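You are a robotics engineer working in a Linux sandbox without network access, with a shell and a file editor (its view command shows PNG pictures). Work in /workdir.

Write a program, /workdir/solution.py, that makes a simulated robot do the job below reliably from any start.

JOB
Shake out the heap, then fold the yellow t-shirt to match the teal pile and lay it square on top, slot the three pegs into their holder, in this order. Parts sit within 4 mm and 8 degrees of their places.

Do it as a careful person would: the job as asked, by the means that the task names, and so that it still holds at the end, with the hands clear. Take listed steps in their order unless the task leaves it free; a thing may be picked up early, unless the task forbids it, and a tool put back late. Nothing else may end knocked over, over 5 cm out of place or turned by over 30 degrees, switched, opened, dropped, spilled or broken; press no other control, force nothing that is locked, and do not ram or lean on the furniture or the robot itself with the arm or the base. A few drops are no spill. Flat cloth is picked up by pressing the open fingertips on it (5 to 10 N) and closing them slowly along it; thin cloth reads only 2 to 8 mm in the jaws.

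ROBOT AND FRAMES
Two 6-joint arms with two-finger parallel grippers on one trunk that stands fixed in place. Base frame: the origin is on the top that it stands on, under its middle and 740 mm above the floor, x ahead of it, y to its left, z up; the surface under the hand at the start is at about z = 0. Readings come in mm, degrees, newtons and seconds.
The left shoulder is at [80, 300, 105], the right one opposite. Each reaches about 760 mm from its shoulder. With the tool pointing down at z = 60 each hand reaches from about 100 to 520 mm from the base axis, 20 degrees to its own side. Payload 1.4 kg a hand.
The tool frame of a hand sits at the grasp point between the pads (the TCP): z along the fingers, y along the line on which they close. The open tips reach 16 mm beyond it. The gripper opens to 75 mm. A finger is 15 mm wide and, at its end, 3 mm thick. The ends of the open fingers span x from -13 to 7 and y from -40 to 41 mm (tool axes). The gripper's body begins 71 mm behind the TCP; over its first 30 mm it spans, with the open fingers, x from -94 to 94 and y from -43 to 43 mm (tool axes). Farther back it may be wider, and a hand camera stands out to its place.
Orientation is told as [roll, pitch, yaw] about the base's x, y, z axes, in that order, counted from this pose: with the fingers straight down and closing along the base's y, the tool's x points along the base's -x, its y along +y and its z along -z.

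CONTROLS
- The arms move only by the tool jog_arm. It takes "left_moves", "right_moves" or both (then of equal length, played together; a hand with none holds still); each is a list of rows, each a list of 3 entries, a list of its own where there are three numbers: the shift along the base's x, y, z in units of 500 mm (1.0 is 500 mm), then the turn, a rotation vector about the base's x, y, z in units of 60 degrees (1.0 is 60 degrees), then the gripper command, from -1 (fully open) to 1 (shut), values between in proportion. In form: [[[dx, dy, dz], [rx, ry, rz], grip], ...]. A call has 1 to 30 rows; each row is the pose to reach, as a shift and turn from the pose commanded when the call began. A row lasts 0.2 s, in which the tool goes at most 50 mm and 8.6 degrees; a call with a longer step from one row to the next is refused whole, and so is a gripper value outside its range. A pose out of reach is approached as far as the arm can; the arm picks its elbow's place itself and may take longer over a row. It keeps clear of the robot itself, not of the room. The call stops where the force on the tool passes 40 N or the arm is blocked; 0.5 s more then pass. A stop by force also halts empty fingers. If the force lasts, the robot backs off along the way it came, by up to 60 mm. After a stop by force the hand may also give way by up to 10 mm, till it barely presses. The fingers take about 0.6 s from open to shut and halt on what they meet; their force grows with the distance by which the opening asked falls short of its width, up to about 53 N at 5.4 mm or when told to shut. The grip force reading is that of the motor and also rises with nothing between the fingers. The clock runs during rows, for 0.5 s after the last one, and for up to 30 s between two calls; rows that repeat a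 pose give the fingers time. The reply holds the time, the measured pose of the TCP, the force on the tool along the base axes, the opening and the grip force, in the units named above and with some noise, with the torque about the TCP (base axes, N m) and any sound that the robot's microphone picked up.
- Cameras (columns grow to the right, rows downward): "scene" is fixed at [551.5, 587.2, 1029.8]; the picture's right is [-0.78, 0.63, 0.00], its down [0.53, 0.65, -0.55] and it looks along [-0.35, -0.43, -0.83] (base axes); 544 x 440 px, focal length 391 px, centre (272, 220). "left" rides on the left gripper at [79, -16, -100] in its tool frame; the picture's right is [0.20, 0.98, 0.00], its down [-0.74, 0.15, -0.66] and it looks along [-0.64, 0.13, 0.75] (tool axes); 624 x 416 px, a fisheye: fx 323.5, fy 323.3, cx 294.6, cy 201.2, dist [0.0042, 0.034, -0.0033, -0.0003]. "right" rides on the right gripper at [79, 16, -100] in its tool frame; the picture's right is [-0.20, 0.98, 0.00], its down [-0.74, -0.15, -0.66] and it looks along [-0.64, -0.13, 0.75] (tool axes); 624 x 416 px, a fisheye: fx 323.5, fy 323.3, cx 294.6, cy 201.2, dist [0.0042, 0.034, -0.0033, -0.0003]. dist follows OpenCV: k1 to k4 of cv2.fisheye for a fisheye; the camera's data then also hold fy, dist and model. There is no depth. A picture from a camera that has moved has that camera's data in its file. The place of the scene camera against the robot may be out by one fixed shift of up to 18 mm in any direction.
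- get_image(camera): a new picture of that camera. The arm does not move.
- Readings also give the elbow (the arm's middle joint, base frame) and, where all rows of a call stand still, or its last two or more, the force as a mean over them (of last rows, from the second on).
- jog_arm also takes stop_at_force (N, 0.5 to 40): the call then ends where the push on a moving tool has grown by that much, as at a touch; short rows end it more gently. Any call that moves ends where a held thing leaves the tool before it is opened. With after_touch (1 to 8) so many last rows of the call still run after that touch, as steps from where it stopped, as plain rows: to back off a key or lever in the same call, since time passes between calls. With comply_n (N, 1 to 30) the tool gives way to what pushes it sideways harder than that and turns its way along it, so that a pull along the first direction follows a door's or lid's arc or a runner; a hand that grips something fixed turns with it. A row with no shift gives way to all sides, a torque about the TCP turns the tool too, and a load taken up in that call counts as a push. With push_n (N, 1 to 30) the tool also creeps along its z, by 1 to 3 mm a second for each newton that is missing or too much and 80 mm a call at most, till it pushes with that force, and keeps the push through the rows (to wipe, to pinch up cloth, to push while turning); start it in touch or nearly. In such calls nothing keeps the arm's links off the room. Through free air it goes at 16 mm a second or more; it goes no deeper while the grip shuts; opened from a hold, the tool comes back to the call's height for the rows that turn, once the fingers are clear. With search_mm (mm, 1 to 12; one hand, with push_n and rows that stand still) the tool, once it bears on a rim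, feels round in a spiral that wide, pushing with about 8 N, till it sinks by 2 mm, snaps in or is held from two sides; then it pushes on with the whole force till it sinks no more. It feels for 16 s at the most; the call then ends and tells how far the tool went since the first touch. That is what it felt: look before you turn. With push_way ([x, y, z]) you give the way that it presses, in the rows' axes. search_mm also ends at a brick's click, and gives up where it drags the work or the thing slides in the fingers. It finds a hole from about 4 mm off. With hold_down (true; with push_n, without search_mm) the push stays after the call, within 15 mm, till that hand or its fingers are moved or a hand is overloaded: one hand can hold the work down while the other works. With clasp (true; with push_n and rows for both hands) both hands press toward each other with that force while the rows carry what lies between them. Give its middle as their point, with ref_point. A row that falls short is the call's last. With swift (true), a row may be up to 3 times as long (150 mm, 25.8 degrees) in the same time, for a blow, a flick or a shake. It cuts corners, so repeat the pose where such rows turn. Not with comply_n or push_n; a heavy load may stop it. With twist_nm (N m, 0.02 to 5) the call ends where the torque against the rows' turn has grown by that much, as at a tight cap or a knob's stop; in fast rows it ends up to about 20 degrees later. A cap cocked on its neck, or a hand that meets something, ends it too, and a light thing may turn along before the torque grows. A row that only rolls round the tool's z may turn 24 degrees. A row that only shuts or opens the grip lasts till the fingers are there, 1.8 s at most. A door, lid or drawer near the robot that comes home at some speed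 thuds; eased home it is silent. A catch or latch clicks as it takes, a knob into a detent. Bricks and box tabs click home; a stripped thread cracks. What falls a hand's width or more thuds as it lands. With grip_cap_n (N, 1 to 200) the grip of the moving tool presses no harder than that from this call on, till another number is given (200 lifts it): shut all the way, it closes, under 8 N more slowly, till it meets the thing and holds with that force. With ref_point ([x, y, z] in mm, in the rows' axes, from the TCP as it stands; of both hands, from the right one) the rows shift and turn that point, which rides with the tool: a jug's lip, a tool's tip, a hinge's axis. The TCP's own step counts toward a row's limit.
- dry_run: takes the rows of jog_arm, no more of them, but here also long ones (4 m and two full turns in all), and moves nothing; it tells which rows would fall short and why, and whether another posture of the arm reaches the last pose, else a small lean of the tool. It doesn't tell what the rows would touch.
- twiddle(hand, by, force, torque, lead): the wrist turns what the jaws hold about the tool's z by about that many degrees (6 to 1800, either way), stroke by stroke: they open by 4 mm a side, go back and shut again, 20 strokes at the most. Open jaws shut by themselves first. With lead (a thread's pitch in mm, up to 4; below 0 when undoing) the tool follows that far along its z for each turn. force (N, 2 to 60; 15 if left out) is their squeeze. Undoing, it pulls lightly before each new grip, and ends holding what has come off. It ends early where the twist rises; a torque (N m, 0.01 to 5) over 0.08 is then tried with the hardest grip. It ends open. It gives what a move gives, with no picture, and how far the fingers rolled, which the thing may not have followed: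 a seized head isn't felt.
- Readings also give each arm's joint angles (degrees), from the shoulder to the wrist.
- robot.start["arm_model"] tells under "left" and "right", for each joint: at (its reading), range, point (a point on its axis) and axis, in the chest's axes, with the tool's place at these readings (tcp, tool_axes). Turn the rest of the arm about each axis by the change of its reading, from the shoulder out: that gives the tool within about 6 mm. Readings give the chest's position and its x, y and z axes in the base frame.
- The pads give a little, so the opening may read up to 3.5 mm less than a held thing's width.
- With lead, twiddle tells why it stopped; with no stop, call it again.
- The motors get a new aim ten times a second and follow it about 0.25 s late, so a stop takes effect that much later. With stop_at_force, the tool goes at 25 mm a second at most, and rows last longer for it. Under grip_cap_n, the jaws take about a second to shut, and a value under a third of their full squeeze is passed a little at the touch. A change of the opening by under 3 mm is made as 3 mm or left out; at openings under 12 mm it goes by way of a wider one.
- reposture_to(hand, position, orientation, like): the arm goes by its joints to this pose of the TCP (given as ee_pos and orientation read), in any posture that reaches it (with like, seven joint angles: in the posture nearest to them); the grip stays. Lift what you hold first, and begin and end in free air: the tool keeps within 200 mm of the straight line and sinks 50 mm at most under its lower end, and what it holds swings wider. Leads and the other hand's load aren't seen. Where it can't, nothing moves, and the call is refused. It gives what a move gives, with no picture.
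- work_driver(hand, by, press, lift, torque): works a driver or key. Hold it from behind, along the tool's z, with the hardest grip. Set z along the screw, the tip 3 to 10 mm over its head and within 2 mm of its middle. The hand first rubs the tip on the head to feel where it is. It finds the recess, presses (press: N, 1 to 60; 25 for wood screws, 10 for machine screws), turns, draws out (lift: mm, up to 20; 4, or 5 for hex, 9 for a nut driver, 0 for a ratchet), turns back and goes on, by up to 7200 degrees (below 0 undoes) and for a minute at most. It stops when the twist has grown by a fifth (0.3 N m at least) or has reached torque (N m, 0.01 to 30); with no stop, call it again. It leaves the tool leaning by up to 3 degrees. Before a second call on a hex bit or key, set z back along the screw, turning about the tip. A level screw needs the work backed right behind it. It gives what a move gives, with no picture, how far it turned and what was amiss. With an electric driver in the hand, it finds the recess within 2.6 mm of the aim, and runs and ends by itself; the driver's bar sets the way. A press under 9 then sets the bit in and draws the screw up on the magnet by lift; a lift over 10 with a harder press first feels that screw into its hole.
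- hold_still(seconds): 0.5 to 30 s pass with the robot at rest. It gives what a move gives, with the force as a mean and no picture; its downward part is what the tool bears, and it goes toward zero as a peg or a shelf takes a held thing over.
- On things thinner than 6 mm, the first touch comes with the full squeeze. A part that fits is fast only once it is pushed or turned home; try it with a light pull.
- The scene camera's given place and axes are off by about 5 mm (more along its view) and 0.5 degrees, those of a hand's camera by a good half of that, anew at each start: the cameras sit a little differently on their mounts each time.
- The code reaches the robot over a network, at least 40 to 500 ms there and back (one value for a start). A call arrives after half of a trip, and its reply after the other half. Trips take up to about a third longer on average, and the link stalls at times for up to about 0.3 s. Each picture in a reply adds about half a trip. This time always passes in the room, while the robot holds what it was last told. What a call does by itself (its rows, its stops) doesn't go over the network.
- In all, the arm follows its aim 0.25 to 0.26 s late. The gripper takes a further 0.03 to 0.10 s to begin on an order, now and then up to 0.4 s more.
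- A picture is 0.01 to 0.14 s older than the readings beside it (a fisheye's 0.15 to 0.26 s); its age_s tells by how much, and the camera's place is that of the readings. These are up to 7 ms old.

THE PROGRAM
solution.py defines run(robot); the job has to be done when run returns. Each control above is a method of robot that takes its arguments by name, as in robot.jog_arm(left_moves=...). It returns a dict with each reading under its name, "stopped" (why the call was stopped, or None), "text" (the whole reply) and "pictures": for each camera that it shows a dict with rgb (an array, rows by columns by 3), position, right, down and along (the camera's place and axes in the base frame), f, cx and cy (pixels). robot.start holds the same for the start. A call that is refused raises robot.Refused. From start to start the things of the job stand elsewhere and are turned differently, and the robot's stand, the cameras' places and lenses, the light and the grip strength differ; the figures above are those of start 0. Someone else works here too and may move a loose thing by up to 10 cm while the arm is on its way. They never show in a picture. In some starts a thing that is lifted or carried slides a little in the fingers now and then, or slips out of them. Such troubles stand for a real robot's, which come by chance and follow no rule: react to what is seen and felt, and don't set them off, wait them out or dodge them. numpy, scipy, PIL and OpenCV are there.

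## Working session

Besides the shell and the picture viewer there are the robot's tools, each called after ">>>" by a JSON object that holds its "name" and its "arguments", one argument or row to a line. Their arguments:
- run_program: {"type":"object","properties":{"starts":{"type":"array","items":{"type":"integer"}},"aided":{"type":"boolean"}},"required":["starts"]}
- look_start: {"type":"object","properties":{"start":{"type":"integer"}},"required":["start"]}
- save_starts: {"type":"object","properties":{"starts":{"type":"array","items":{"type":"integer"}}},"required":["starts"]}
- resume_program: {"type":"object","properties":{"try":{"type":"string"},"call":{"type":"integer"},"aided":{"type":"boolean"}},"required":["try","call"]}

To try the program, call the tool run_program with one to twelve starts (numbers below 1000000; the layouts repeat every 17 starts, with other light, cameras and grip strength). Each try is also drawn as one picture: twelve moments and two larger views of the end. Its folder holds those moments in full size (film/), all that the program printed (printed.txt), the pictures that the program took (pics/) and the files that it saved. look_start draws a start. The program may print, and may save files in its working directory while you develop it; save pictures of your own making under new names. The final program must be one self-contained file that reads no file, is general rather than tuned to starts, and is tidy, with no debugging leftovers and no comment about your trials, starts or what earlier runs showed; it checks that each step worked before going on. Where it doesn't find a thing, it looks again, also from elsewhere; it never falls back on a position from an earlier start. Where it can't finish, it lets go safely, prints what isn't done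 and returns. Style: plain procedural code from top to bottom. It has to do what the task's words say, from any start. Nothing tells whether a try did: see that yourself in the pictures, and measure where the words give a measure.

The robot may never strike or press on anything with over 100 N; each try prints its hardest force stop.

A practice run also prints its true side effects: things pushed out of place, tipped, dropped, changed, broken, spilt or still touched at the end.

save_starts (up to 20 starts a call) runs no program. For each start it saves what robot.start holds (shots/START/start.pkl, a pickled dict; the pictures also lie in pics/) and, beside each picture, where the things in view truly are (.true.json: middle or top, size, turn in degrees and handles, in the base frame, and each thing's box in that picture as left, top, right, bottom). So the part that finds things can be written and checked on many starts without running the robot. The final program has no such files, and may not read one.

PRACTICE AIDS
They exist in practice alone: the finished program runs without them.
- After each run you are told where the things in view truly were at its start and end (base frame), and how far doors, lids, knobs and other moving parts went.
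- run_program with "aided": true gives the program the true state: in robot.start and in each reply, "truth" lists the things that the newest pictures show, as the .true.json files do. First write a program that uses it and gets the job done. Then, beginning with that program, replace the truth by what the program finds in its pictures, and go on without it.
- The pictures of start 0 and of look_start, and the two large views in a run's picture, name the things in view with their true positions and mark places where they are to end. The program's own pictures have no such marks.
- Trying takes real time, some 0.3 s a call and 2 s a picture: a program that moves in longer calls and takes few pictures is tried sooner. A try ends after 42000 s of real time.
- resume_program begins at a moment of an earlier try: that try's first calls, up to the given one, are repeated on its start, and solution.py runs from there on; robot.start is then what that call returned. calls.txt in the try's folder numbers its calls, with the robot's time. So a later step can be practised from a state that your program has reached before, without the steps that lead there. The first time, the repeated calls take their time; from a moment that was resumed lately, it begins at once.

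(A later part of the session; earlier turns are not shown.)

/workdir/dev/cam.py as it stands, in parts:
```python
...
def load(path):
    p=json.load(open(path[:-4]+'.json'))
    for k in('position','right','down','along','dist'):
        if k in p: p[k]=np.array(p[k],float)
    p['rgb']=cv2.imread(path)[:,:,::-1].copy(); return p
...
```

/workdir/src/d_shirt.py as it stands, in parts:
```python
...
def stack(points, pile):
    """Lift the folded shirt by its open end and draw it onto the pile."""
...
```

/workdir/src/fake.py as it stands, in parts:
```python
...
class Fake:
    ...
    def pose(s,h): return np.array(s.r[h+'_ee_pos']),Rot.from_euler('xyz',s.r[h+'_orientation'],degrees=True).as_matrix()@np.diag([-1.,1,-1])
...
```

View /tmp/a.jpg

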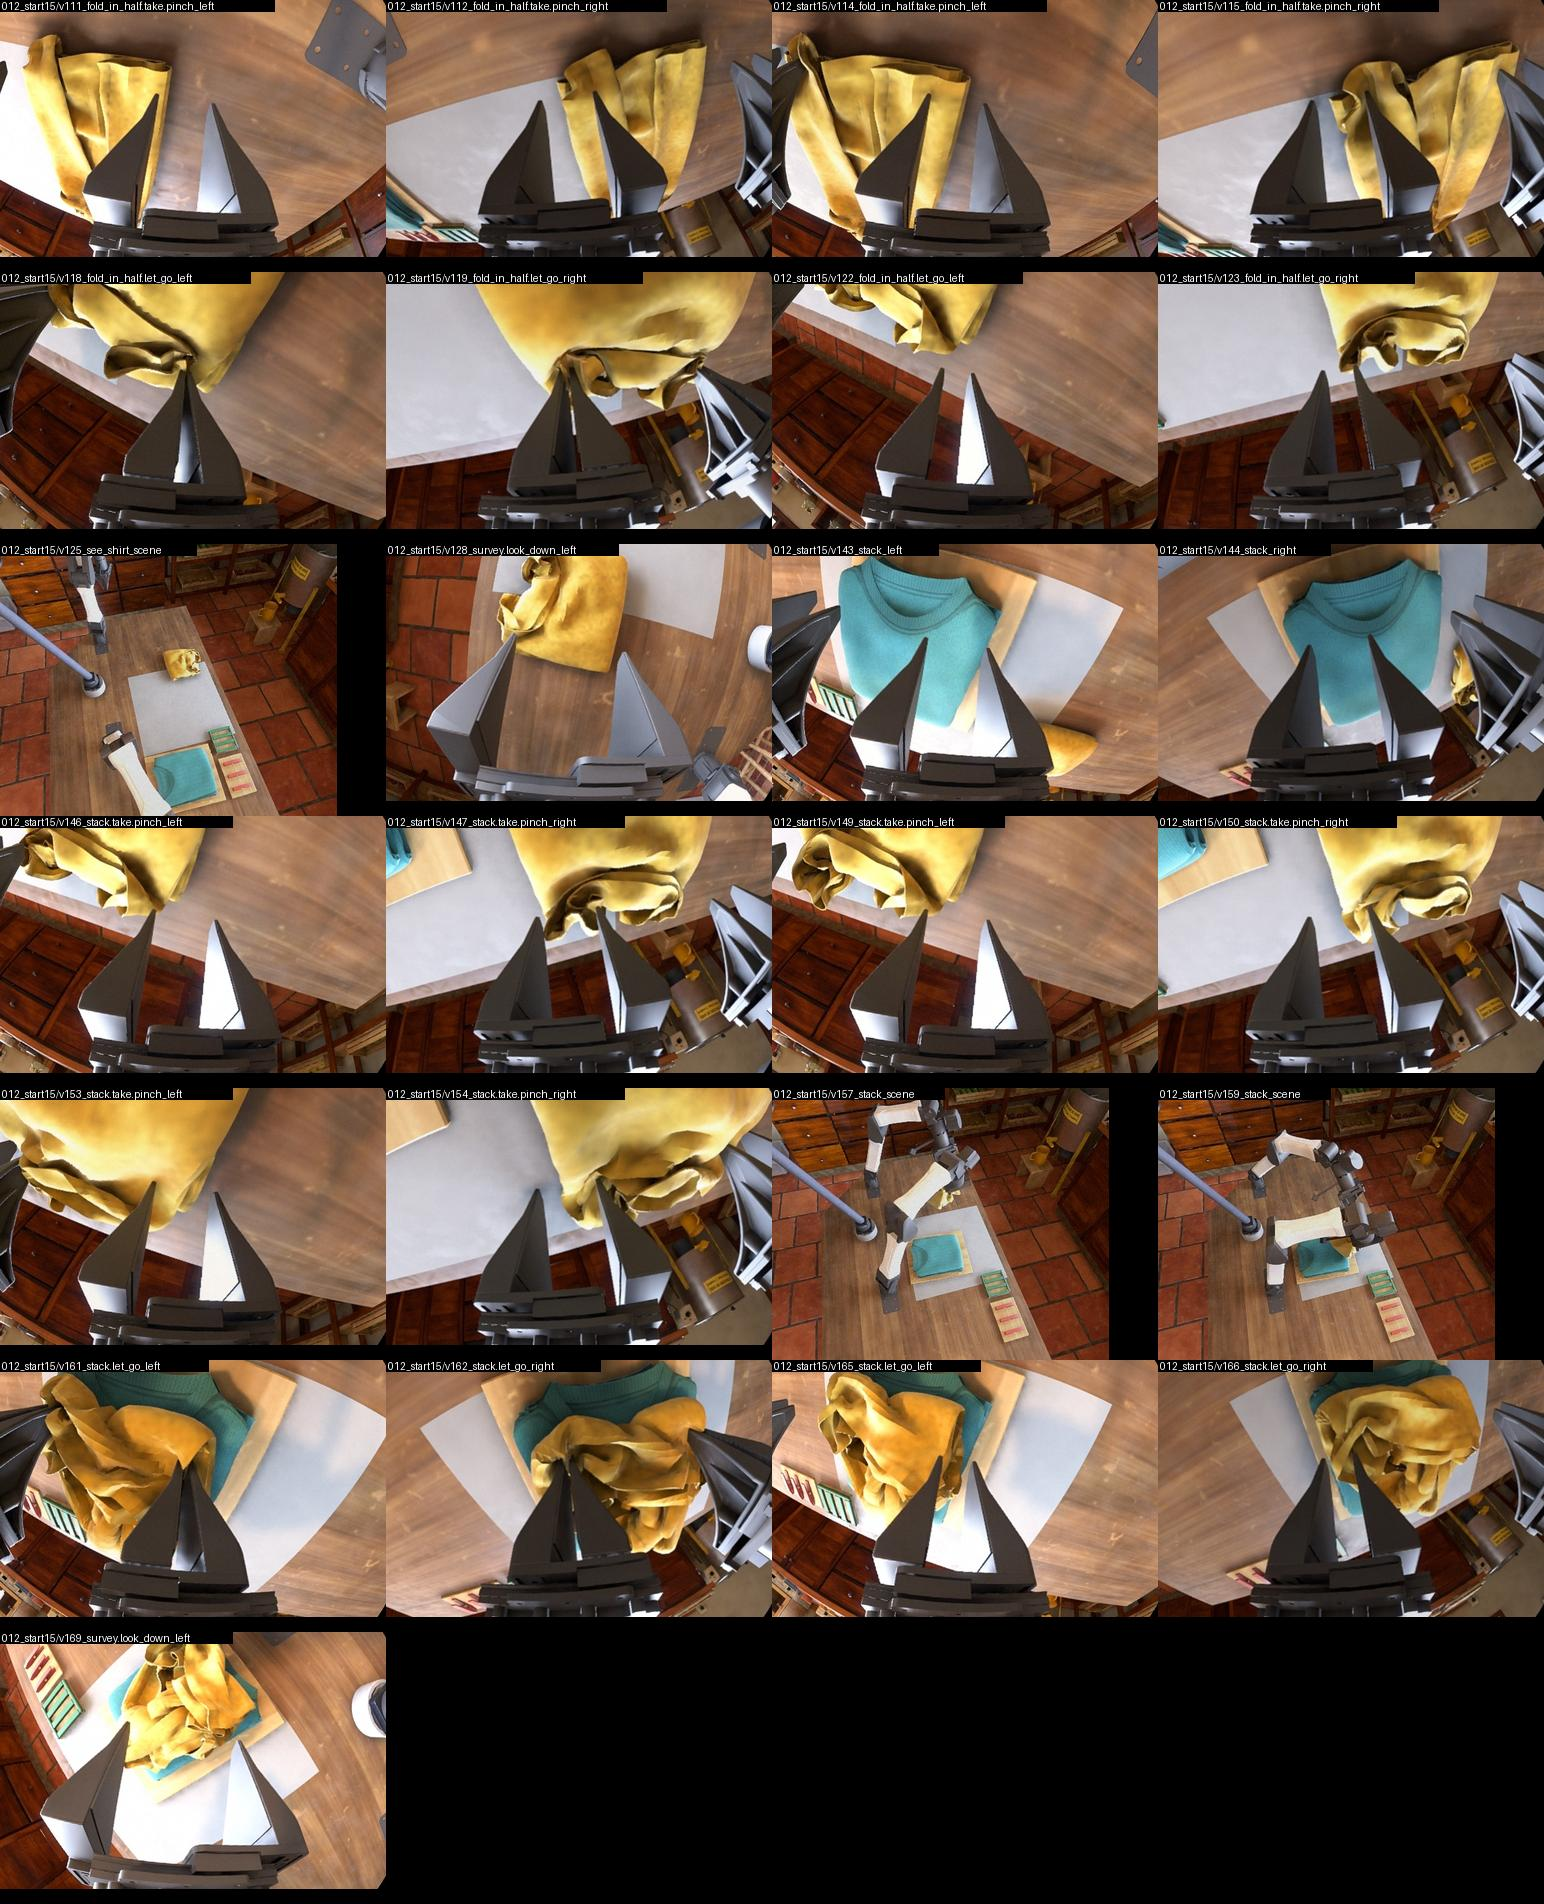

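```bash
cd /workdir; grep -v 'TRUTH #' runs/012_start15/log.txt | cut -c1-260 | sed -n '/#129/,$p' | grep -v '^  gap' | head -120; cat dev/cam.py; python3 - <<'E'
import pickle
s=pickle.load(open('/workdir/shots/1/start.pkl','rb'))
print([k for k in s]); print(s['arm_model']['left'])
E
```

```text
#129 park.fly t 130.1 wall 1549  
    left [144.6 537.1 155.6] err [ 3. 12.  6.] [-0.2, -0.7, 70.4] F [1.4, 2.2, 0.9] w 74.6
    right [ -91.5 -488.6  151.2] err [ 3. -5.  1.] [0.0, -1.0, -129.3] F [-1.5, -1.4, 2.1] w 19.9
  TRUTH pile [290.0, -496.0, 39.0] 89.0
  pile [ 290. -497.] -0.0 216.0 178.0
#131 push_board.fly t 132.2 wall 1554  
    right [ 282.2 -629.9   87.4] err [-5.  2.  2.] [5.0, 4.2, -89.2] F [-2.2, 5.3, -1.7] w 60.0
  board edge 1.0000000000000036
#133 push_board.go t 133.8 wall 1562  
    right [ 289.1 -625.2    5.7] err [2. 2. 2.] [0.4, 12.3, -90.3] F [1.8, -2.7, 1.3] w 60.0
#135 push_board t 134.9 wall 1570  
    right [ 289.3 -624.8    4.7] err [ 0.  0. -1.] [0.4, 12.3, -90.2] F [3.1, -5.5, 5.3] w 59.8
#136 push_board.go t 138.4 wall 1588 stopped in row 15 (right hand): the force on the tool passed its limit at 40 N (the readings are from after the stop); the commanded pose is now the measured one 
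    right [ 341.2 -390.2    4.3] err [ 46. -96.  -2.] [9.6, -7.6, -87.5] F [-1.2, -0.3, 14.4] w 59.8
#138 push_board.go t 140.3 wall 1596  
    right [ 292.7 -319.6   85.3] err [-3.  4. -5.] [-1.3, 12.6, -90.3] F [0.3, 0.2, -2.3] w 60.0
#139 see_shirt.park.fly t 141.9 wall 1599  
    left [141.5 524.6 149.7] err [-1. -1. -0.] [-0.2, -0.7, 70.2] F [0.8, 2.5, 1.2] w 74.6
    right [ 189.4 -680.   152.4] err [-7. -4.  2.] [0.4, -10.8, -70.0] F [1.3, -1.3, 1.3] w 60.0
  pile [ 287. -209.] -4.9 215.0 169.0
#142 stack.fly t 145.0 wall 1607  
    left [ 217.7 -148.2  103.6] err [ 5. -4. -1.] [-15.7, -0.5, -5.2] F [-2.2, 4.8, -1.1] w 39.6
    right [ 207.3 -259.1  100.1] err [ 4.  2. -5.] [15.5, 0.3, -5.1] F [1.3, -0.6, 0.9] w 39.9
  pile corner left [ 187. -116.] [12.4 -6.5]
  pile corner right [ 173. -285.] [ 5.2 -9.2]
#145 stack.take.pinch t 147.7 wall 1627  
    left [499.9 116.3  58.4] err [-6.  4.  0.] [-10.4, -4.9, 0.9] F [-7.1, 2.4, -2.4] w 39.6
    right [478.  -40.1  59.6] err [-1.  4.  2.] [10.8, -5.3, 0.5] F [-5.9, -2.9, -2.0] w 39.9
  refine left [510. 109.] [-6. -4.]
  refine right [484. -40.] [ -1. -18.]
#148 stack.take.pinch t 149.1 wall 1657  
    left [500.3 110.   59.8] err [1. 1. 2.] [-10.5, -5.2, 0.3] F [-5.2, 2.0, -1.6] w 39.6
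    right [478.9 -63.   58.3] err [ 0. -1.  0.] [10.2, -4.8, -0.9] F [5.9, 2.6, 0.9] w 39.9
  refine left [504. 105.] [-2. -2.]
  refine right [483. -58.] [28.  1.]
#151 stack.take.pinch t 150.6 wall 1686  
    left [496.3 106.5  55.4] err [-1. -0. -2.] [-10.3, -4.5, 0.1] F [2.9, -0.9, 0.3] w 39.6
    right [507.4 -62.3  59.4] err [ 1. -1.  1.] [12.2, -8.4, -1.1] F [-4.0, -2.7, -1.4] w 39.9
#152 stack.take.pinch t 151.8 wall 1699  
    left [502.1  96.2   8.8] err [-0. -1.  5.] [-10.6, -4.9, 0.4] F [-1.4, 1.3, 1.0] w 39.6
    right [511.8 -51.5   5.8] err [ 1. -1.  2.] [11.1, -6.2, -0.1] F [2.6, 1.1, 5.9] w 39.9
#155 stack.take.pinch t 153.7 wall 1745  ["right hand out of reach, approached as far as the arm can: row 4 (row 4: the arm can't take that pose from this posture; short by 1.0 mm and 0.0 degrees)"]
    left [502.2  76.8   4.8] err [ 0.  1. -4.] [-10.5, -4.9, 0.6] F [-4.5, 4.7, 7.2] w 5.8
    right [512.7 -32.5   4.8] err [ 1. -1. -1.] [11.2, -6.8, -0.1] F [1.7, 0.3, 6.7] w 3.3
#156 stack.carry.go t 155.7 wall 1794  
    left [386.6  79.7 231.1] err [ 2.  1. -8.] [-24.5, -13.3, 1.0] F [-1.7, 0.8, -3.2] w 5.6
    right [386.  -31.7 230.9] err [ 2.  3. -8.] [25.3, -11.8, -0.8] F [3.1, 1.3, 1.5] w 3.2
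  TRUTH pile [286.0, -215.0, 39.0] 85.0
#158 stack.carry.go t 158.7 wall 1843  
    left [ 414.3 -172.9  226.3] err [-3. -2. -3.] [-46.1, -24.0, 1.6] F [1.2, -2.0, 1.5] w 5.6
    right [ 405.5 -286.8  230.5] err [-2. -3.  1.] [19.2, -19.6, -5.6] F [0.2, 0.4, 1.5] w 3.2
  TRUTH pile [286.0, -215.0, 39.0] 85.0
#160 stack.carry.go t 161.4 wall 1965  
    left [ 239.9 -161.4   71. ] err [ 6. -7.  8.] [-18.1, -1.7, -5.1] F [4.9, -4.3, 4.8] w 4.1
    right [ 224.4 -268.8   65.6] err [ 1. -1.  3.] [16.4, -0.2, -4.7] F [1.9, -1.1, 1.0] w 3.2
#163 stack.let_go t 162.8 wall 2072  
    left [ 237.  -158.7   69.6] err [-3.  3. -1.] [-17.4, -1.1, -4.8] F [2.6, -1.5, 2.8] w 20.1
    right [ 224.  -269.3   65.7] err [-0. -0.  0.] [16.5, -0.3, -4.8] F [1.8, -0.2, 0.1] w 19.2
#164 stack.let_go.go t 164.1 wall 2131  
    left [ 235.5 -128.9  121.8] err [-4.  1. -3.] [-16.5, -0.5, -4.4] F [-3.3, 4.0, -1.5] w 20.1
    right [ 219.6 -297.3  120. ] err [-2.  1. -1.] [16.6, -0.2, -5.0] F [-1.5, 1.3, -1.0] w 19.2
#167 survey.look_down.fly t 165.9 wall 2170  
    left [ 285.4 -152.2  201.9] err [0. 3. 0.] [-23.9, 28.3, 27.8] F [-1.8, 2.0, -1.7] w 75.0
#168 survey.look_down.go t 166.8 wall 2172  
    left [ 285.4 -152.2  201.9] err [0. 0. 0.] [-23.9, 28.3, 27.8] F [-1.8, 1.9, -2.2] w 75.0
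#170 see_shirt.park.fly t 169.9 wall 2183  
    left [146.7 527.5 152.4] err [5. 2. 2.] [-0.2, -1.0, 70.4] F [0.0, 2.7, 0.3] w 75.0
    right [ 203.9 -676.6  150. ] err [ 7. -1. -0.] [-0.3, -11.0, -69.4] F [-2.2, 5.8, -2.6] w 19.2
#172 push_board.fly t 172.6 wall 2190  
    right [279.5 -75.  122. ] err [-9.  4. -3.] [-4.0, 7.6, 83.8] F [1.2, 2.1, 0.8] w 60.0
  board edge 0
#174 push_board.go t 174.5 wall 2196  
    right [287.2 -85.1   6.2] err [-1. -2.  2.] [-0.2, 12.2, 85.0] F [0.3, -0.7, 1.7] w 60.0
#176 push_board t 175.6 wall 2200  
    right [287.4 -85.7   5.4] err [ 0. -1. -1.] [-0.2, 12.2, 84.9] F [-0.7, 0.2, 1.3] w 60.0
#177 push_board.go t 178.0 wall 2273 stopped in row 9 (right hand): the force on the tool passed its limit at 40 N (the readings are from after the stop); the commanded pose is now the measured one 
    right [ 319.9 -168.2    2.6] err [ 30. 219.  -4.] [-3.8, -11.7, 80.6] F [-0.8, -0.1, 14.9] w 59.8
#179 push_board.go t 179.8 wall 2337 stopped in row 5 (right hand): the force on the tool passed its limit at 40 N (the readings are from after the stop); the commanded pose is now the measured one 
    right [ 312.5 -298.6    1.8] err [  20.   59. -128.] [-3.8, 0.2, 82.7] F [-1.2, -1.1, -1.0] w 60.0
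#180 survey.look_down.fly t 183.4 wall 2369  
    right [ 269.5 -496.5  197.2] err [ 1.  2. -2.] [5.2, 25.1, -165.5] F [0.0, -1.6, 2.3] w 74.9
#181 survey.look_down.go t 184.3 wall 2371  
    right [ 269.5 -496.5  197.2] err [0. 0. 0.] [5.2, 25.1, -165.5] F [0.9, -1.9, 1.6] w 74.9
#183 park.fly t 186.1 wall 2378  
    left [141.9 525.8 149.8] err [-0.  0. -0.] [-0.2, -0.8, 70.2] F [1.1, 1.9, 0.5] w 75.0
    right [  15.8 -532.9  151.2] err [-3.  3.  1.] [0.5, -0.4, -100.5] F [-0.2, -1.2, 1.1] w 74.9
  TRUTH pile [282.0, -409.0, 39.0] 82.0
import json, numpy as np, cv2
from scipy.spatial.transform import Rotation as Rot
def load(path):
    p=json.load(open(path[:-4]+'.json'))
    for k in('position','right','down','along','dist'):
        if k in p: p[k]=np.array(p[k],float)
    p['rgb']=cv2.imread(path)[:,:,::-1].copy(); return p
def project(c,P):
    P=np.asarray(P,float); q=(P-c['position'])@np.array([c['right'],c['down'],c['along']]).T
    if 'dist' in c:
        r=np.hypot(q[...,0],q[...,1])+1e-9; th=np.arctan2(r,q[...,2]); k=c['dist']; t2=th*th
        s=th*(1+t2*(k[0]+t2*(k[1]+t2*(k[2]+t2*k[3]))))/r
    else: s=1/np.maximum(q[...,2],1)
    return np.stack([c['cx']+c['f']*q[...,0]*s,c['cy']+c.get('fy',c['f'])*q[...,1]*s],-1)
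def rays(c,uv):
    uv=np.asarray(uv,float); x=(uv[...,0]-c['cx'])/c['f']; y=(uv[...,1]-c['cy'])/c.get('fy',c['f'])
    if 'dist' in c:
        d=np.hypot(x,y)+1e-9; th=d.copy(); k=c['dist']
        for _ in range(8):
            t2=th*th; th=d/(1+t2*(k[0]+t2*(k[1]+t2*(k[2]+t2*k[3]))))
        q=np.stack([x/d*np.sin(th),y/d*np.sin(th),np.cos(th)],-1)
    else: q=np.stack([x,y,np.ones_like(x)],-1)
    return q@np.array([c['right'],c['down'],c['along']])
def onplane(c,uv,z=0):
    d=rays(c,uv); return c['position']+d*((z-c['position'][2])/d[...,2])[...,None]
def ortho(c,z=0,x=(50,650),y=(-450,450),res=1.):
    X,Y=np.meshgrid(np.arange(x[1],x[0],-res),np.arange(y[1],y[0],-res),indexing='ij')
    uv=project(c,np.stack([X,Y,np.full_like(X,z)],-1)).astype(np.float32)
    return cv2.remap(c['rgb'],uv[...,0],uv[...,1],cv2.INTER_CUBIC)
def corners(t,z):
    a=np.radians(t['yaw']); u=np.array([np.cos(a),np.sin(a),0])*t['size'][0]/2; v=np.array([-np.sin(a),np.cos(a),0])*t['size'][1]/2
    c=np.array([*t['centre'][:2],z]); return np.array([c+u+v,c+u-v,c-u-v,c-u+v])
def overlay(c,truth):
    im=c['rgb'].copy()
    for t in truth:
        if 'size' in t and t['centre'][2]>0:
            C=corners(t,t['foot_top_z'][1]); L=np.concatenate([np.linspace(C[i],C[(i+1)%4],10) for i in range(4)])
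            cv2.polylines(im,[(project(c,L)*16).astype(np.int32)],True,(255,0,255),1,cv2.LINE_AA,4)
    return im
['stopped', 'text', 'time_s', 'left_ee_pos', 'left_orientation', 'left_wrist_force', 'left_wrist_torque', 'left_grip_width', 'left_grip_force', 'left_joint angles', 'left_elbow', 'right_ee_pos', 'right_orientation', 'right_wrist_force', 'right_wrist_torque', 'right_grip_width', 'right_grip_force', 'right_joint angles', 'right_elbow', 'chest position', 'chest axes', 'pictures', 'arm_model']
{'at': [0.2, 24.78, 0.0, 72.71, 82.13, 89.65, 0.47], 'range': [[-148.0, 173.0], [-88.0, 118.0], [0.0, 0.0], [2.0, 175.0], [-88.0, 88.0], [2.0, 178.0], [-118.0, 118.0]], 'point': [[60.0, 300.0, -40.9], [80.0, 299.9, 0.0], [80.0, 299.9, 0.0], [190.7, 299.5, 239.7], [441.4, 298.7, 267.3], [481.4, 298.6, 193.5], [442.1, 298.5, 158.0]], 'axis': [[0.0, 0.0, -1.0], [0.0034, 1.0, 0.0], [0.0, 0.0, 0.0], [0.0034, 1.0, 0.0], [0.0034, 1.0, 0.0], [1.0, -0.0034, 0.0066], [-0.0066, 0.0061, 1.0]], 'slides': [False, False, False, False, False, False, False], 'tcp': [399.0, 297.5, 26.7], 'tool_axes': [[-1.0, -0.0048, -0.0066], [-0.0048, 1.0, -0.0061], [0.0066, -0.0061, -1.0]]}
```

```bash
cd /workdir; cat src/job13.py; ls runs/013_start1; ls /tmp/*.py /tmp/*.pkl 2>/dev/null; cat dev/arms.py | head -60
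```

```text
def sample(rng, h, centre=None):
    while True:
        if centre is None: p = np.array([rng.uniform(60, 330), SIDE[h]*rng.uniform(-300, 150), rng.choice([rng.uniform(0, 80), rng.uniform(0, 450)])])
        else: p = centre + np.array([rng.normal(0, 70), SIDE[h]*rng.uniform(-30, 110), rng.normal(0, 10)])
        R = tool(rng.uniform(-180, 180), heading(rng.uniform(0, 360))*rng.choice([rng.uniform(0, 30), rng.uniform(0, 80)]))
        if reachable(h, p, R, 4): return joints(h, p, R)
def run(robot):
    begin(robot); rng = np.random.default_rng(which(robot)); out = []
    fly({h: aim(h, at([300, SIDE[h]*330], 330), 0, (30, 0)) for h in HANDS}, 300, [10, 40, 75][which(robot) % 3])
    q0 = {h: joints(h, *pose(h)) for h in HANDS}
    while time.time() - state['t0'] < 330:
        if rng.random() < .3: h = HANDS[rng.integers(2)]; goal = {h: sample(rng, h)}
        else:
            c = np.array([rng.uniform(170, 520), rng.uniform(-230, 230), rng.choice([20, 20, rng.uniform(20, 400)])])
            try: goal = {h: sample2(rng, h, c) for h in HANDS}
            except ValueError: continue
        ts = np.r_[np.linspace(0, .5, 7)[1:], np.linspace(.5, 1, 25)[1:]]
        Q = {h: q0[h] + (g - q0[h])*ts[:, None] for h, g in goal.items()}
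        moves = {}
        for h in Q:
            p0, R0 = pose(h)
            moves[h+'_moves'] = [[((p - R@TIP - p0 + R0@TIP)/500).tolist(), (np.degrees(turn_between(R0, R))/60).tolist(), 1 - state['opening'][h]/37.5] for p, R in (fk(h, q) for q in Q[h])]
        try: text = robot.dry_run(**moves)['text']
        except robot.Refused as e: text = 'REFUSED ' + str(e)
        out.append((Q, q0, state['opening']['left'], text))
    pickle.dump(out, open('dry.pkl', 'wb')); print(len(out))
def sample2(rng, h, c):
    for _ in range(60):
        p = c + np.array([rng.normal(0, 70), SIDE[h]*rng.uniform(-10, 110), rng.normal(0, 10)])
        R = tool(rng.uniform(-180, 180), heading(rng.uniform(0, 360))*rng.choice([rng.uniform(0, 30), rng.uniform(0, 80)]))
        if reachable(h, p, R, 4): return joints(h, p, R)
    raise ValueError
calls.txt
dry.pkl
film
film.png
log.txt
pics
printed.txt
solution.py
/tmp/j.py
/tmp/t.py
/tmp/v.py
from lib2 import *
def parts(h,p,R):
    q=joints(h,p,R)
    if q is None: q=joints(h,p,lean_to_reach(h,p,R,0))
    q=np.radians(q); e=np.array([np.cos(q[0]),np.sin(q[0]),0]); up=np.array([0,0,1.])
    sh=at(BASE[h],105)+20*e; el=sh+264*(e*np.sin(q[1])+up*np.cos(q[1]))
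    b=q[1]+q[2]-np.radians(13.77); wr=el+252.2*(e*np.sin(b)+up*np.cos(b))
    T=lambda *v: p+R@(np.array(v,float)-TIP); s=SIDE[h]
    segs=[(sh,el),(el,wr),(wr,T(-43.5,0,-166)),(T(-43.5,0,-166),T(-43.5,0,-120)),(T(-3,-20,10),T(-3,20,10)),(T(-20,0,-30),T(-30,0,-70)),(T(-90,0,-85),T(0,0,-85)),(T(0,0,-100),T(79,-16*s,-100)),(T(-43,-40,-85),T(-43,40,-85))]
    return np.array([np.linspace(a,b,7) for a,b in segs])
def table(S):
    A,B=[parts(h,*S[h]) for h in HANDS]
    return np.linalg.norm(A[:,None,:,None]-B[None,:,None,:],axis=-1).min((2,3))
if __name__=='__main__':
    import glob
    from scipy.optimize import minimize
    D=[x for f in glob.glob('../runs/005_start*/dry.pkl') for x in pickle.load(open(f,'rb'))]
    bad=np.array(['other arm' in t for S,d,t in D]); T=[]
    for S,d,t in D:
        M=[]
        for f in (.6,.8,.9,1):
            try: M.append(table({h:(np.array([300,SIDE[h]*300,170])*(1-f)+S[h][0]*f,slerp(ori(0,0,0),S[h][1],f)) for h in HANDS}))
            except Exception: pass
        T.append(np.min(M,0))
    T=np.array(T)
    def gap(r): return (T-r[:,None]-r[None]).min((1,2))
    def L(r): g=gap(r)/8; return np.logaddexp(0,np.where(bad,g,-g)).clip(0,4).mean()
    best=min((minimize(L,np.full(9,35.)+np.random.normal(0,10,9),method='Powell') for _ in range(8)),key=lambda o:o.fun)
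    print(best.x.round(),best.fun); g=gap(best.x)
    for lo in range(-60,100,10): m=(g>=lo)&(g<lo+10); print(lo,m.sum(),bad[m].mean().round(2))
```

```bash
cd /workdir; cat > src/a_arm.py <<'E'
import cv2
import numpy as np
from scipy.spatial.transform import Rotation as Rot

HANDS = ("left", "right")
SIDE = {"left": 1, "right": -1}
OTHER = {"left": "right", "right": "left"}
BASE = {"left": np.array([60.0, 300.0]), "right": np.array([60.0, -300.0])}
TOOL_DOWN = np.diag([-1.0, 1.0, -1.0])
TIP = np.array([-3.0, 0.0, 16.0])  # middle of the fingertips, in the tool frame
WRIST_TO_TIP = TIP + [43.5, 0, 166.5]
UP = np.array([0.0, 0.0, 1.0])
AHEAD = np.array([1.0, 0.0])
JOINT_RANGE = np.array([[-140, -84, 48, -83, -83, -113], [140, 114, 168, 83, 83, 113]])
# Balls that stand for the left arm (the right one mirrors y): link, centre in the link's frame, radius.
BALLS = np.array([
    [0, 0, 0, 137, 50], [0, 0, -10, 262, 58], [1, 0, -5, 70, 39], [1, 0, -5, 125, 25], [1, 0, -7, 180, 24],
    [1, -5, -19, 265, 22], [2, 0, -25, 49, 20], [2, -78, 0, 79, 30], [2, -35, 0, 79, 25], [3, 7, -13, 36, 20],
    [4, 8, 0, -83, 30], [4, -82, -38, -92, 14], [4, -88, 35, -92, 12], [4, 81, -23, -135, 14],
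    [4, 70, 26, -98, 10], [4, -45, 0, -100, 25], [4, 3, 0, -10, 14]])
RADII = BALLS[:, 4]

state = {}  # the robot, its newest readings and the openings asked of the jaws


class Setback(Exception):
    """A step did not work out."""


# ---------------------------------------------------------------- geometry

def unit(v):
    v = np.asarray(v, float)
    return v / (np.linalg.norm(v) + 1e-12)


def at(p, z):
    return np.array([p[0], p[1], z], float)


def left_of(d):
    return np.array([-d[1], d[0]])


def angle(d):
    return np.degrees(np.arctan2(d[1], d[0]))


def heading(degrees):
    return np.array([np.cos(np.radians(degrees)), np.sin(np.radians(degrees))])


def turn(axis, degrees):
    """Rotations about one axis."""
    return Rot.from_rotvec(np.multiply.outer(np.radians(degrees), unit(axis))).as_matrix()


def tilt(lean):
    """Turn that leans the fingertips along `lean`, by its length in degrees."""
    return turn([lean[1], -lean[0], 0], np.hypot(*lean))


def tool(yaw, lean=(0, 0)):
    return tilt(lean) @ turn(UP, yaw) @ TOOL_DOWN


def turn_between(Ra, Rb):
    return np.degrees(Rot.from_matrix(Rb @ Ra.T).as_rotvec())


def between(a, b, t):
    """The pose a share t of the way from a to b. A pose is (place of the fingertips, tool axes as columns)."""
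    return a[0] + (b[0] - a[0]) * t, cv2.Rodrigues(np.radians(turn_between(a[1], b[1])) * t)[0] @ a[1]


# ---------------------------------------------------------------- arm model

def joints(hand, p, R):
    """Joint angles for a pose or a stack of poses. Beyond reach the elbow bends backward."""
    wrist = p - R @ WRIST_TO_TIP - at(BASE[hand], 105)
    swing = np.arctan2(wrist[..., 1], wrist[..., 0])
    cos, sin = np.cos(swing)[..., None], np.sin(swing)[..., None]
    out, left, up = cos * R[..., 0, :] + sin * R[..., 1, :], cos * R[..., 1, :] - sin * R[..., 0, :], R[..., 2, :]
    pitch = np.arctan2(out[..., 2], up[..., 2]) % (2 * np.pi)
    r = np.hypot(wrist[..., 0], wrist[..., 1]) - 20 - 73.9 * np.sin(pitch)
    h = wrist[..., 2] - 73.9 * np.cos(pitch)
    c = (r * r + h * h - 264 ** 2 - 252.2 ** 2) / (2 * 264 * 252.2)
    bend = np.arccos(np.clip(c, -1, 1)) - np.maximum(0, c - 1)
    shoulder = np.arctan2(r, h) - np.arctan2(252.2 * np.sin(bend), 264 + 252.2 * np.cos(bend))
    elbow = bend + np.radians(13.77)
    x = out * np.cos(pitch)[..., None] - up * np.sin(pitch)[..., None]
    return np.degrees(np.stack([swing, shoulder, elbow, pitch - shoulder - elbow,
                                np.arcsin(np.clip(left[..., 2], -1, 1)), np.arctan2(-x[..., 1], x[..., 0])], -1))


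def frames(hand, q):
    """Origins and axes of the links for a stack of joint angles; the last one is the tool's pose."""
    x, y, z = np.eye(3)
    swing = turn(z, q[:, 0])
    upper, fore, wrist = [swing @ turn(y, a) for a in (q[:, 1], q[:, 1:3].sum(1) - 13.77, q[:, 1:4].sum(1))]
    neck = wrist @ turn(x, -q[:, 4])
    axes = [upper, fore, wrist, neck, neck @ turn(z, q[:, 5])]
    steps = [at(BASE[hand], 105) + 20 * swing @ x, 264 * upper @ z, 252.2 * fore @ z, 73.9 * wrist @ z,
             axes[4] @ WRIST_TO_TIP]
    return np.cumsum(steps, 0), np.array(axes)


def balls(hand, q):
    """Centres of the arm's balls, for each row of joint angles."""
    origins, axes = frames(hand, np.atleast_2d(q))
    link = BALLS[:, 0]
    return np.swapaxes(origins[link], 0, 1) + np.einsum("bnij,bj->nbi", axes[link], BALLS[:, 1:4] * [1, SIDE[hand], 1])


def gap(a, b):
    """Least distance between two arms, given by their balls."""
    return (np.linalg.norm(a[:, :, None] - b[:, None], axis=-1) - RADII[:, None] - RADII).min((1, 2))


def strain(hand, q, other, floor):
    """By how much postures break the joints' ranges or come too near the table, the trunk or the other arm."""
    own = balls(hand, q)
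    excess = [
        np.maximum(JOINT_RANGE[0] - q, q - JOINT_RANGE[1]).max(1),
        np.minimum(q[:, 2] - 123, q[:, 2] + 0.35 * q[:, 3] - 146),
        (floor + 6 + RADII - own[..., 2])[:, :-1].max(1),
        (46 + RADII - np.linalg.norm(own[..., :2], axis=-1)).max(1),
        (110 + RADII - np.linalg.norm(own - at(BASE[OTHER[hand]], 50), axis=-1)).max(1),
        np.zeros(len(q)) if other is None else (36 - gap(own, other)) / 2]
    return (np.maximum(0, excess) ** 2).sum(0)


def plan(wishes, care=(1, 1, 1, 0), floor=0, before=None):
    """Tool axes, as near to each hand's wish as the arms can take them.

    A wish is (places, axes). `care` weighs the errors of the tool's x, y and z and of the slope of its y;
    `before` holds the axes just before, to which the new ones keep close.
    """
    dice = np.random.default_rng(0)
    best = {h: (before or {}).get(h, R) for h, (_, R) in wishes.items()}
    arms = {h: None if h in wishes else balls(h, joints(h, *pose(h))) for h in HANDS}
    total = {}
    for spread in (30, 18, 10, 6, 3, 1.5):
        for h, (places, wish) in wishes.items():
            turns = Rot.from_rotvec(dice.normal(0, spread, (120, 3)), degrees=True).as_matrix()
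            R = np.concatenate([[best[h], wish], turns @ best[h]])
            cost = ((R - wish) ** 2).sum(1) @ care[:3] + care[3] * (R[:, 2, 1] - wish[2, 1]) ** 2
            if before:
                cost += 0.5 * ((R - before[h]) ** 2).sum((1, 2)) ** 2
            for p in np.atleast_2d(places):
                q = joints(h, p, R)
                cost += strain(h, q, arms[OTHER[h]], floor) / 100
            best[h], arms[h], total[h] = R[cost.argmin()], balls(h, q[cost.argmin()]), cost.min()
    return best, sum(total.values())
E
cat > /tmp/t.py <<'E'
import pickle,glob,re,numpy as np,collections
exec(open('/workdir/src/a_arm.py').read())
D=[x for f in glob.glob('/workdir/runs/013_start*/dry.pkl') for x in pickle.load(open(f,'rb'))]
print(len(D))
c=collections.Counter()
for Q,q0,o,t in D:
    for m in re.findall(r'row \d+: ([a-z][^;)]*)',t): c[m]+=1
print(c.most_common(10))
k=0
for Q,q0,o,t in D:
    if "robot's body" in t and k<3: print(t); k+=1
q=np.array([[10,30,80,40,20,50.]]); o,a=frames('left',q); print(o[-1],joints('left',o[-1],a[-1]))
E
python3 /tmp/t.py
```

```text
2453
[('the arm would meet the other arm', 721), ("the arm would meet the robot's body", 158), ('joint 6 at its end (1 is at the shoulder', 20), ('joint 4 at its end (1 is at the shoulder', 4)]
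right hand would fall short: row 28, 29, 30 (row 28: the arm would meet the robot's body; short by 8.0 mm and 1.0 degrees; no clear posture reaches the last pose from here; it does with the tool turned by [4.0, 12.0, 8.0] degrees about the base axes)
left hand would fall short: row 30 (row 30: the arm would meet the robot's body; short by 11.0 mm and 243.0 degrees; another posture of the arm reaches the last pose)
left hand would fall short: row 29, 30 (row 29: the arm would meet the robot's body; short by 9.0 mm and 2.0 degrees; no clear posture reaches the last pose from here; it does with the tool turned by [-13.0, 7.0, -2.0] degrees about the base axes)
[[534.09642894 476.58109628  89.91767812]] [[10. 30. 80. 40. 20. 50.]]
```

```bash
cd /workdir; cat > /tmp/t.py <<'E'
import pickle,glob,re,numpy as np,collections
exec(open('/workdir/src/a_arm.py').read())
D=[x for f in glob.glob('/workdir/runs/013_start*/dry.pkl') for x in pickle.load(open(f,'rb'))]
rows=[]
for Q,q0,o,t in D:
    first=min([int(m) for m in re.findall(r'\(row (\d+):',t)]+[31])
    for h in Q:
        m=re.search(h+r" hand would fall short: [^(]*\(row (\d+): ([^;)]*)",t)
        bad=m and int(m[1])==first and 'body' in m[2]
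        for i in range(6,min(first,30)):
            if i==first-1 and not bad: continue
            q=Q[h][i:i+1]; b=balls(h,q)[0]
            pole=(np.linalg.norm(b[:,:2],axis=1)-RADII).min(); own=min(q[0,2]-127,q[0,2]+.35*q[0,3]-150)
            d=np.linalg.norm(b-at(BASE[OTHER[h]],50),axis=1)-RADII
            rows.append((i==first-1,pole,own,d.min(),d.argmin(),*(b[d.argmin()]*[1,SIDE[h],1])))
R=np.array(rows); m=(R[:,1]>55)&(R[:,2]<-6)
for lo in range(40,260,15):
    k=m&(R[:,3]>=lo)&(R[:,3]<lo+15); print(lo,k.sum(),R[k,0].sum())
print(R[m&(R[:,0]>0)].round())
E
python3 /tmp/t.py
```

```text
40 0 0.0
55 1 1.0
70 4 0.0
85 12 1.0
100 27 0.0
115 50 0.0
130 93 0.0
145 123 0.0
160 187 0.0
175 247 0.0
190 311 0.0
205 441 2.0
220 536 0.0
235 685 0.0
250 831 0.0
[[   1.   60.  -38.  216.    7.  124. -142.  227.]
 [   1.   61.  -40.  209.    7.  120. -143.  219.]
 [   1.   57.  -87.   66.   16.  103. -233.   59.]
 [   1.   85.  -51.  100.   16.  157. -258.    8.]]
```

```bash
cd /workdir; cat > /tmp/t.py <<'E'
import pickle,glob,re,numpy as np,collections
exec(open('/workdir/src/a_arm.py').read())
def show(h,p,o):
    R=Rot.from_euler('xyz',o,degrees=True).as_matrix()@TOOL_DOWN; q=joints(h,np.array(p),R); b=balls(h,q)[0]
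    pole=np.linalg.norm(b[:,:2],axis=1)-RADII; d=np.linalg.norm(b-at(BASE[OTHER[h]],50),axis=1)-RADII
    print(q.round(),'pole',pole.min().round(),pole.argmin(),b[pole.argmin()].round(),'base',d.min().round(),d.argmin())
show('left',[154.5,-145.6,9.5],[4.9,20.9,-177.4])
show('left',[128.8,-106.4,53.4],[5.4,19.7,-176.8])
show('left',[131.8,-145.7,55],[5.6,19.7,-176.8])
show('right',[142.2,168.7,61.3],[5.6,4.6,2.8])
show('right',[165.4,160.2,8.6],[5.2,5.1,2.7])
show('left',[155.3,-138.,7.8],[-5.1,10.2,0.6])
show('right',[341.2,-390.2,4.3],[9.6,-7.6,-87.5])
show('right',[294,-320,6],[0.4,12.3,-90])
E
python3 /tmp/t.py; grep -h "robot's body" -A2 runs/0*/log.txt | cut -c1-220 | head -40
```

```text
[-91.  39.  81.  56.  21.  88.] pole 24.0 3 [ 49.  -8. 274.] base 113.0 12
[-95.  28.  87.  61.  20.  84.] pole 10.0 4 [ 28. -20. 300.] base 167.0 12
[-94.  37.  73.  66.  20.  85.] pole 10.0 3 [ 35.  -3. 301.] base 132.0 12
[73. 49. 47. 80.  6. 71.] pole 86.0 1 [114. -89. 277.] base 142.0 16
[70. 49. 59. 69.  7. 68.] pole 97.0 1 [125. -91. 276.] base 156.0 10
[-68.  44.  70.  65. -11. -70.] pole 108.0 1 [125. 109. 294.] base 172.0 10
[-23.   2. 127.  39.  -3.  63.] pole 259.0 1 [  92. -303.  367.] base 590.0 0
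[-23.   4. 128.  53.  11.  67.] pole 262.0 1 [  97. -305.  367.] base 591.0 0
#74 fold_side.take.pinch t 72.4 wall 953  ["left hand out of reach, approached as far as the arm can: row 3 (row 3: the arm would meet the robot's body; short by 4.0 mm and 0.0 degrees)"]
    left [ 154.5 -145.6   13.5] err [ 1. -2. 10.] [4.9, 20.9, -177.4] F [-0.9, 0.3, 4.8] w 31.8
    right [ 451.5 -202.9    6.6] err [-1. -2.  3.] [5.0, 0.0, 13.5] F [0.3, 0.1, 1.9] w 31.9
--
#87 fold_side.take.pinch t 76.6 wall 1073  ["right hand out of reach, approached as far as the arm can: row 14 (row 14: the arm would meet the robot's body; short by 12.0 mm and 2.0 degrees)"]
    left [435.5 265.6  58.2] err [-1.  0. -1.] [-4.8, -0.1, -5.5] F [0.4, -0.2, 1.5] w 32.5
    right [100.9 151.8  52.5] err [ 5. -2.  7.] [-6.4, 39.9, -177.5] F [-1.4, 1.9, -0.1] w 31.6
--
#90 fold_side.take.pinch t 77.8 wall 1079  ["right hand out of reach, approached as far as the arm can: row 2 (row 2: the arm would meet the robot's body; short by 22.0 mm and 1.0 degrees)"]
    left [440.9 252.8  25.5] err [ 0.  2. 21.] [-5.0, 0.1, -4.7] F [-1.6, -0.2, 0.8] w 32.5
    right [107.3 161.4  37.5] err [-21. -17.  33.] [-6.0, 39.9, -176.4] F [1.2, -4.1, 0.1] w 31.6
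--
#95 fold_side.take.pinch t 82.1 wall 1110  ["right hand out of reach, approached as far as the arm can: row 1 (row 1: the arm would meet the robot's body; short by 7.0 mm and 1.0 degrees)"]
    left [440.2 250.5  57.7] err [-0. -0. -1.] [-5.0, 0.2, -4.2] F [0.1, 0.2, -1.9] w 42.0
    right [ 99.3 165.7  53.5] err [ 6. -3.  7.] [-1.8, 40.1, -174.2] F [1.7, -4.6, 0.2] w 42.0
--
#98 fold_side.take.pinch t 83.0 wall 1117 stopped in row 1 (right hand): the arm was blocked (arm near the robot's body); the commanded pose is now the measured one ["right hand out of reach, approached as far as the arm
    left [440.2 250.4  57.5] err [-1.  3. 53.] [-5.0, 0.2, -4.1] F [0.4, -0.2, -0.2] w 42.0
    right [ 99.4 165.8  53.8] err [-29.  -6.  50.] [-1.8, 40.1, -174.3] F [0.9, -1.7, 0.3] w 42.0
--
#103 fold_side.take.pinch t 87.3 wall 1132  ["right hand out of reach, approached as far as the arm can: row 1 (row 1: the arm would meet the robot's body; short by 14.0 mm and 0.0 degrees)"]
    left [440.2 245.6  59.1] err [-1. -2.  0.] [-4.9, 0.0, -4.0] F [1.9, -0.8, 0.4] w 51.9
    right [ 98.6 157.   61.3] err [ 5. -6. 15.] [-1.0, 40.1, -173.8] F [0.7, -3.9, -0.2] w 51.9
--
#106 fold_side.take.pinch t 88.3 wall 1137  ["right hand out of reach, approached as far as the arm can: row 1 (row 1: the arm would meet the robot's body; short by 11.0 mm and 0.0 degrees)"]
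    left [441.9 245.7  49.1] err [ 0.  3. 45.] [-4.9, 0.0, -4.2] F [-0.3, -0.6, 0.8] w 51.9
    right [100.5 157.5  56.6] err [-28. -11.  53.] [-0.9, 40.1, -173.9] F [0.4, -0.9, 1.2] w 51.9
--
#82 fold_side.take.pinch t 82.5 wall 1162  ["right hand out of reach, approached as far as the arm can: row 14 (row 14: the arm would meet the robot's body; short by 20.0 mm and 3.0 degrees)"]
    left [434.9 306.5  65.8] err [-2. -2.  7.] [-4.8, 0.2, 3.5] F [-0.5, -0.4, 0.4] w 32.0
    right [124.4 199.8  66.2] err [18. -3. 20.] [-2.8, 40.5, -169.6] F [-1.9, 2.7, 11.0] w 32.2
--
#85 fold_side.take.pinch t 83.7 wall 1170  ["right hand out of reach, approached as far as the arm can: row 1 (row 1: the arm would meet the robot's body; short by 37.0 mm and 4.0 degrees)"]
    left [432.5 284.6  54.9] err [-1.  0. -4.] [-5.0, 0.4, 4.2] F [5.5, 0.9, 0.4] w 32.0
    right [124.3 199.7  66. ] err [17. 25. 20.] [-2.8, 40.6, -169.7] F [-1.9, 1.9, 10.3] w 32.0
--
#88 fold_side.take.pinch t 84.9 wall 1178  ["right hand out of reach, approached as far as the arm can: row 1 (row 1: the arm would meet the robot's body; short by 17.0 mm and 1.0 degrees)"]
    left [433.3 283.9  46.7] err [-1.  6. 43.] [-5.0, 0.1, 4.2] F [0.4, -0.2, 1.2] w 32.0
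    right [124.3 199.7  66. ] err [-17.  16.  62.] [-2.8, 40.6, -169.7] F [-1.7, 1.4, 11.1] w 32.2
--
```

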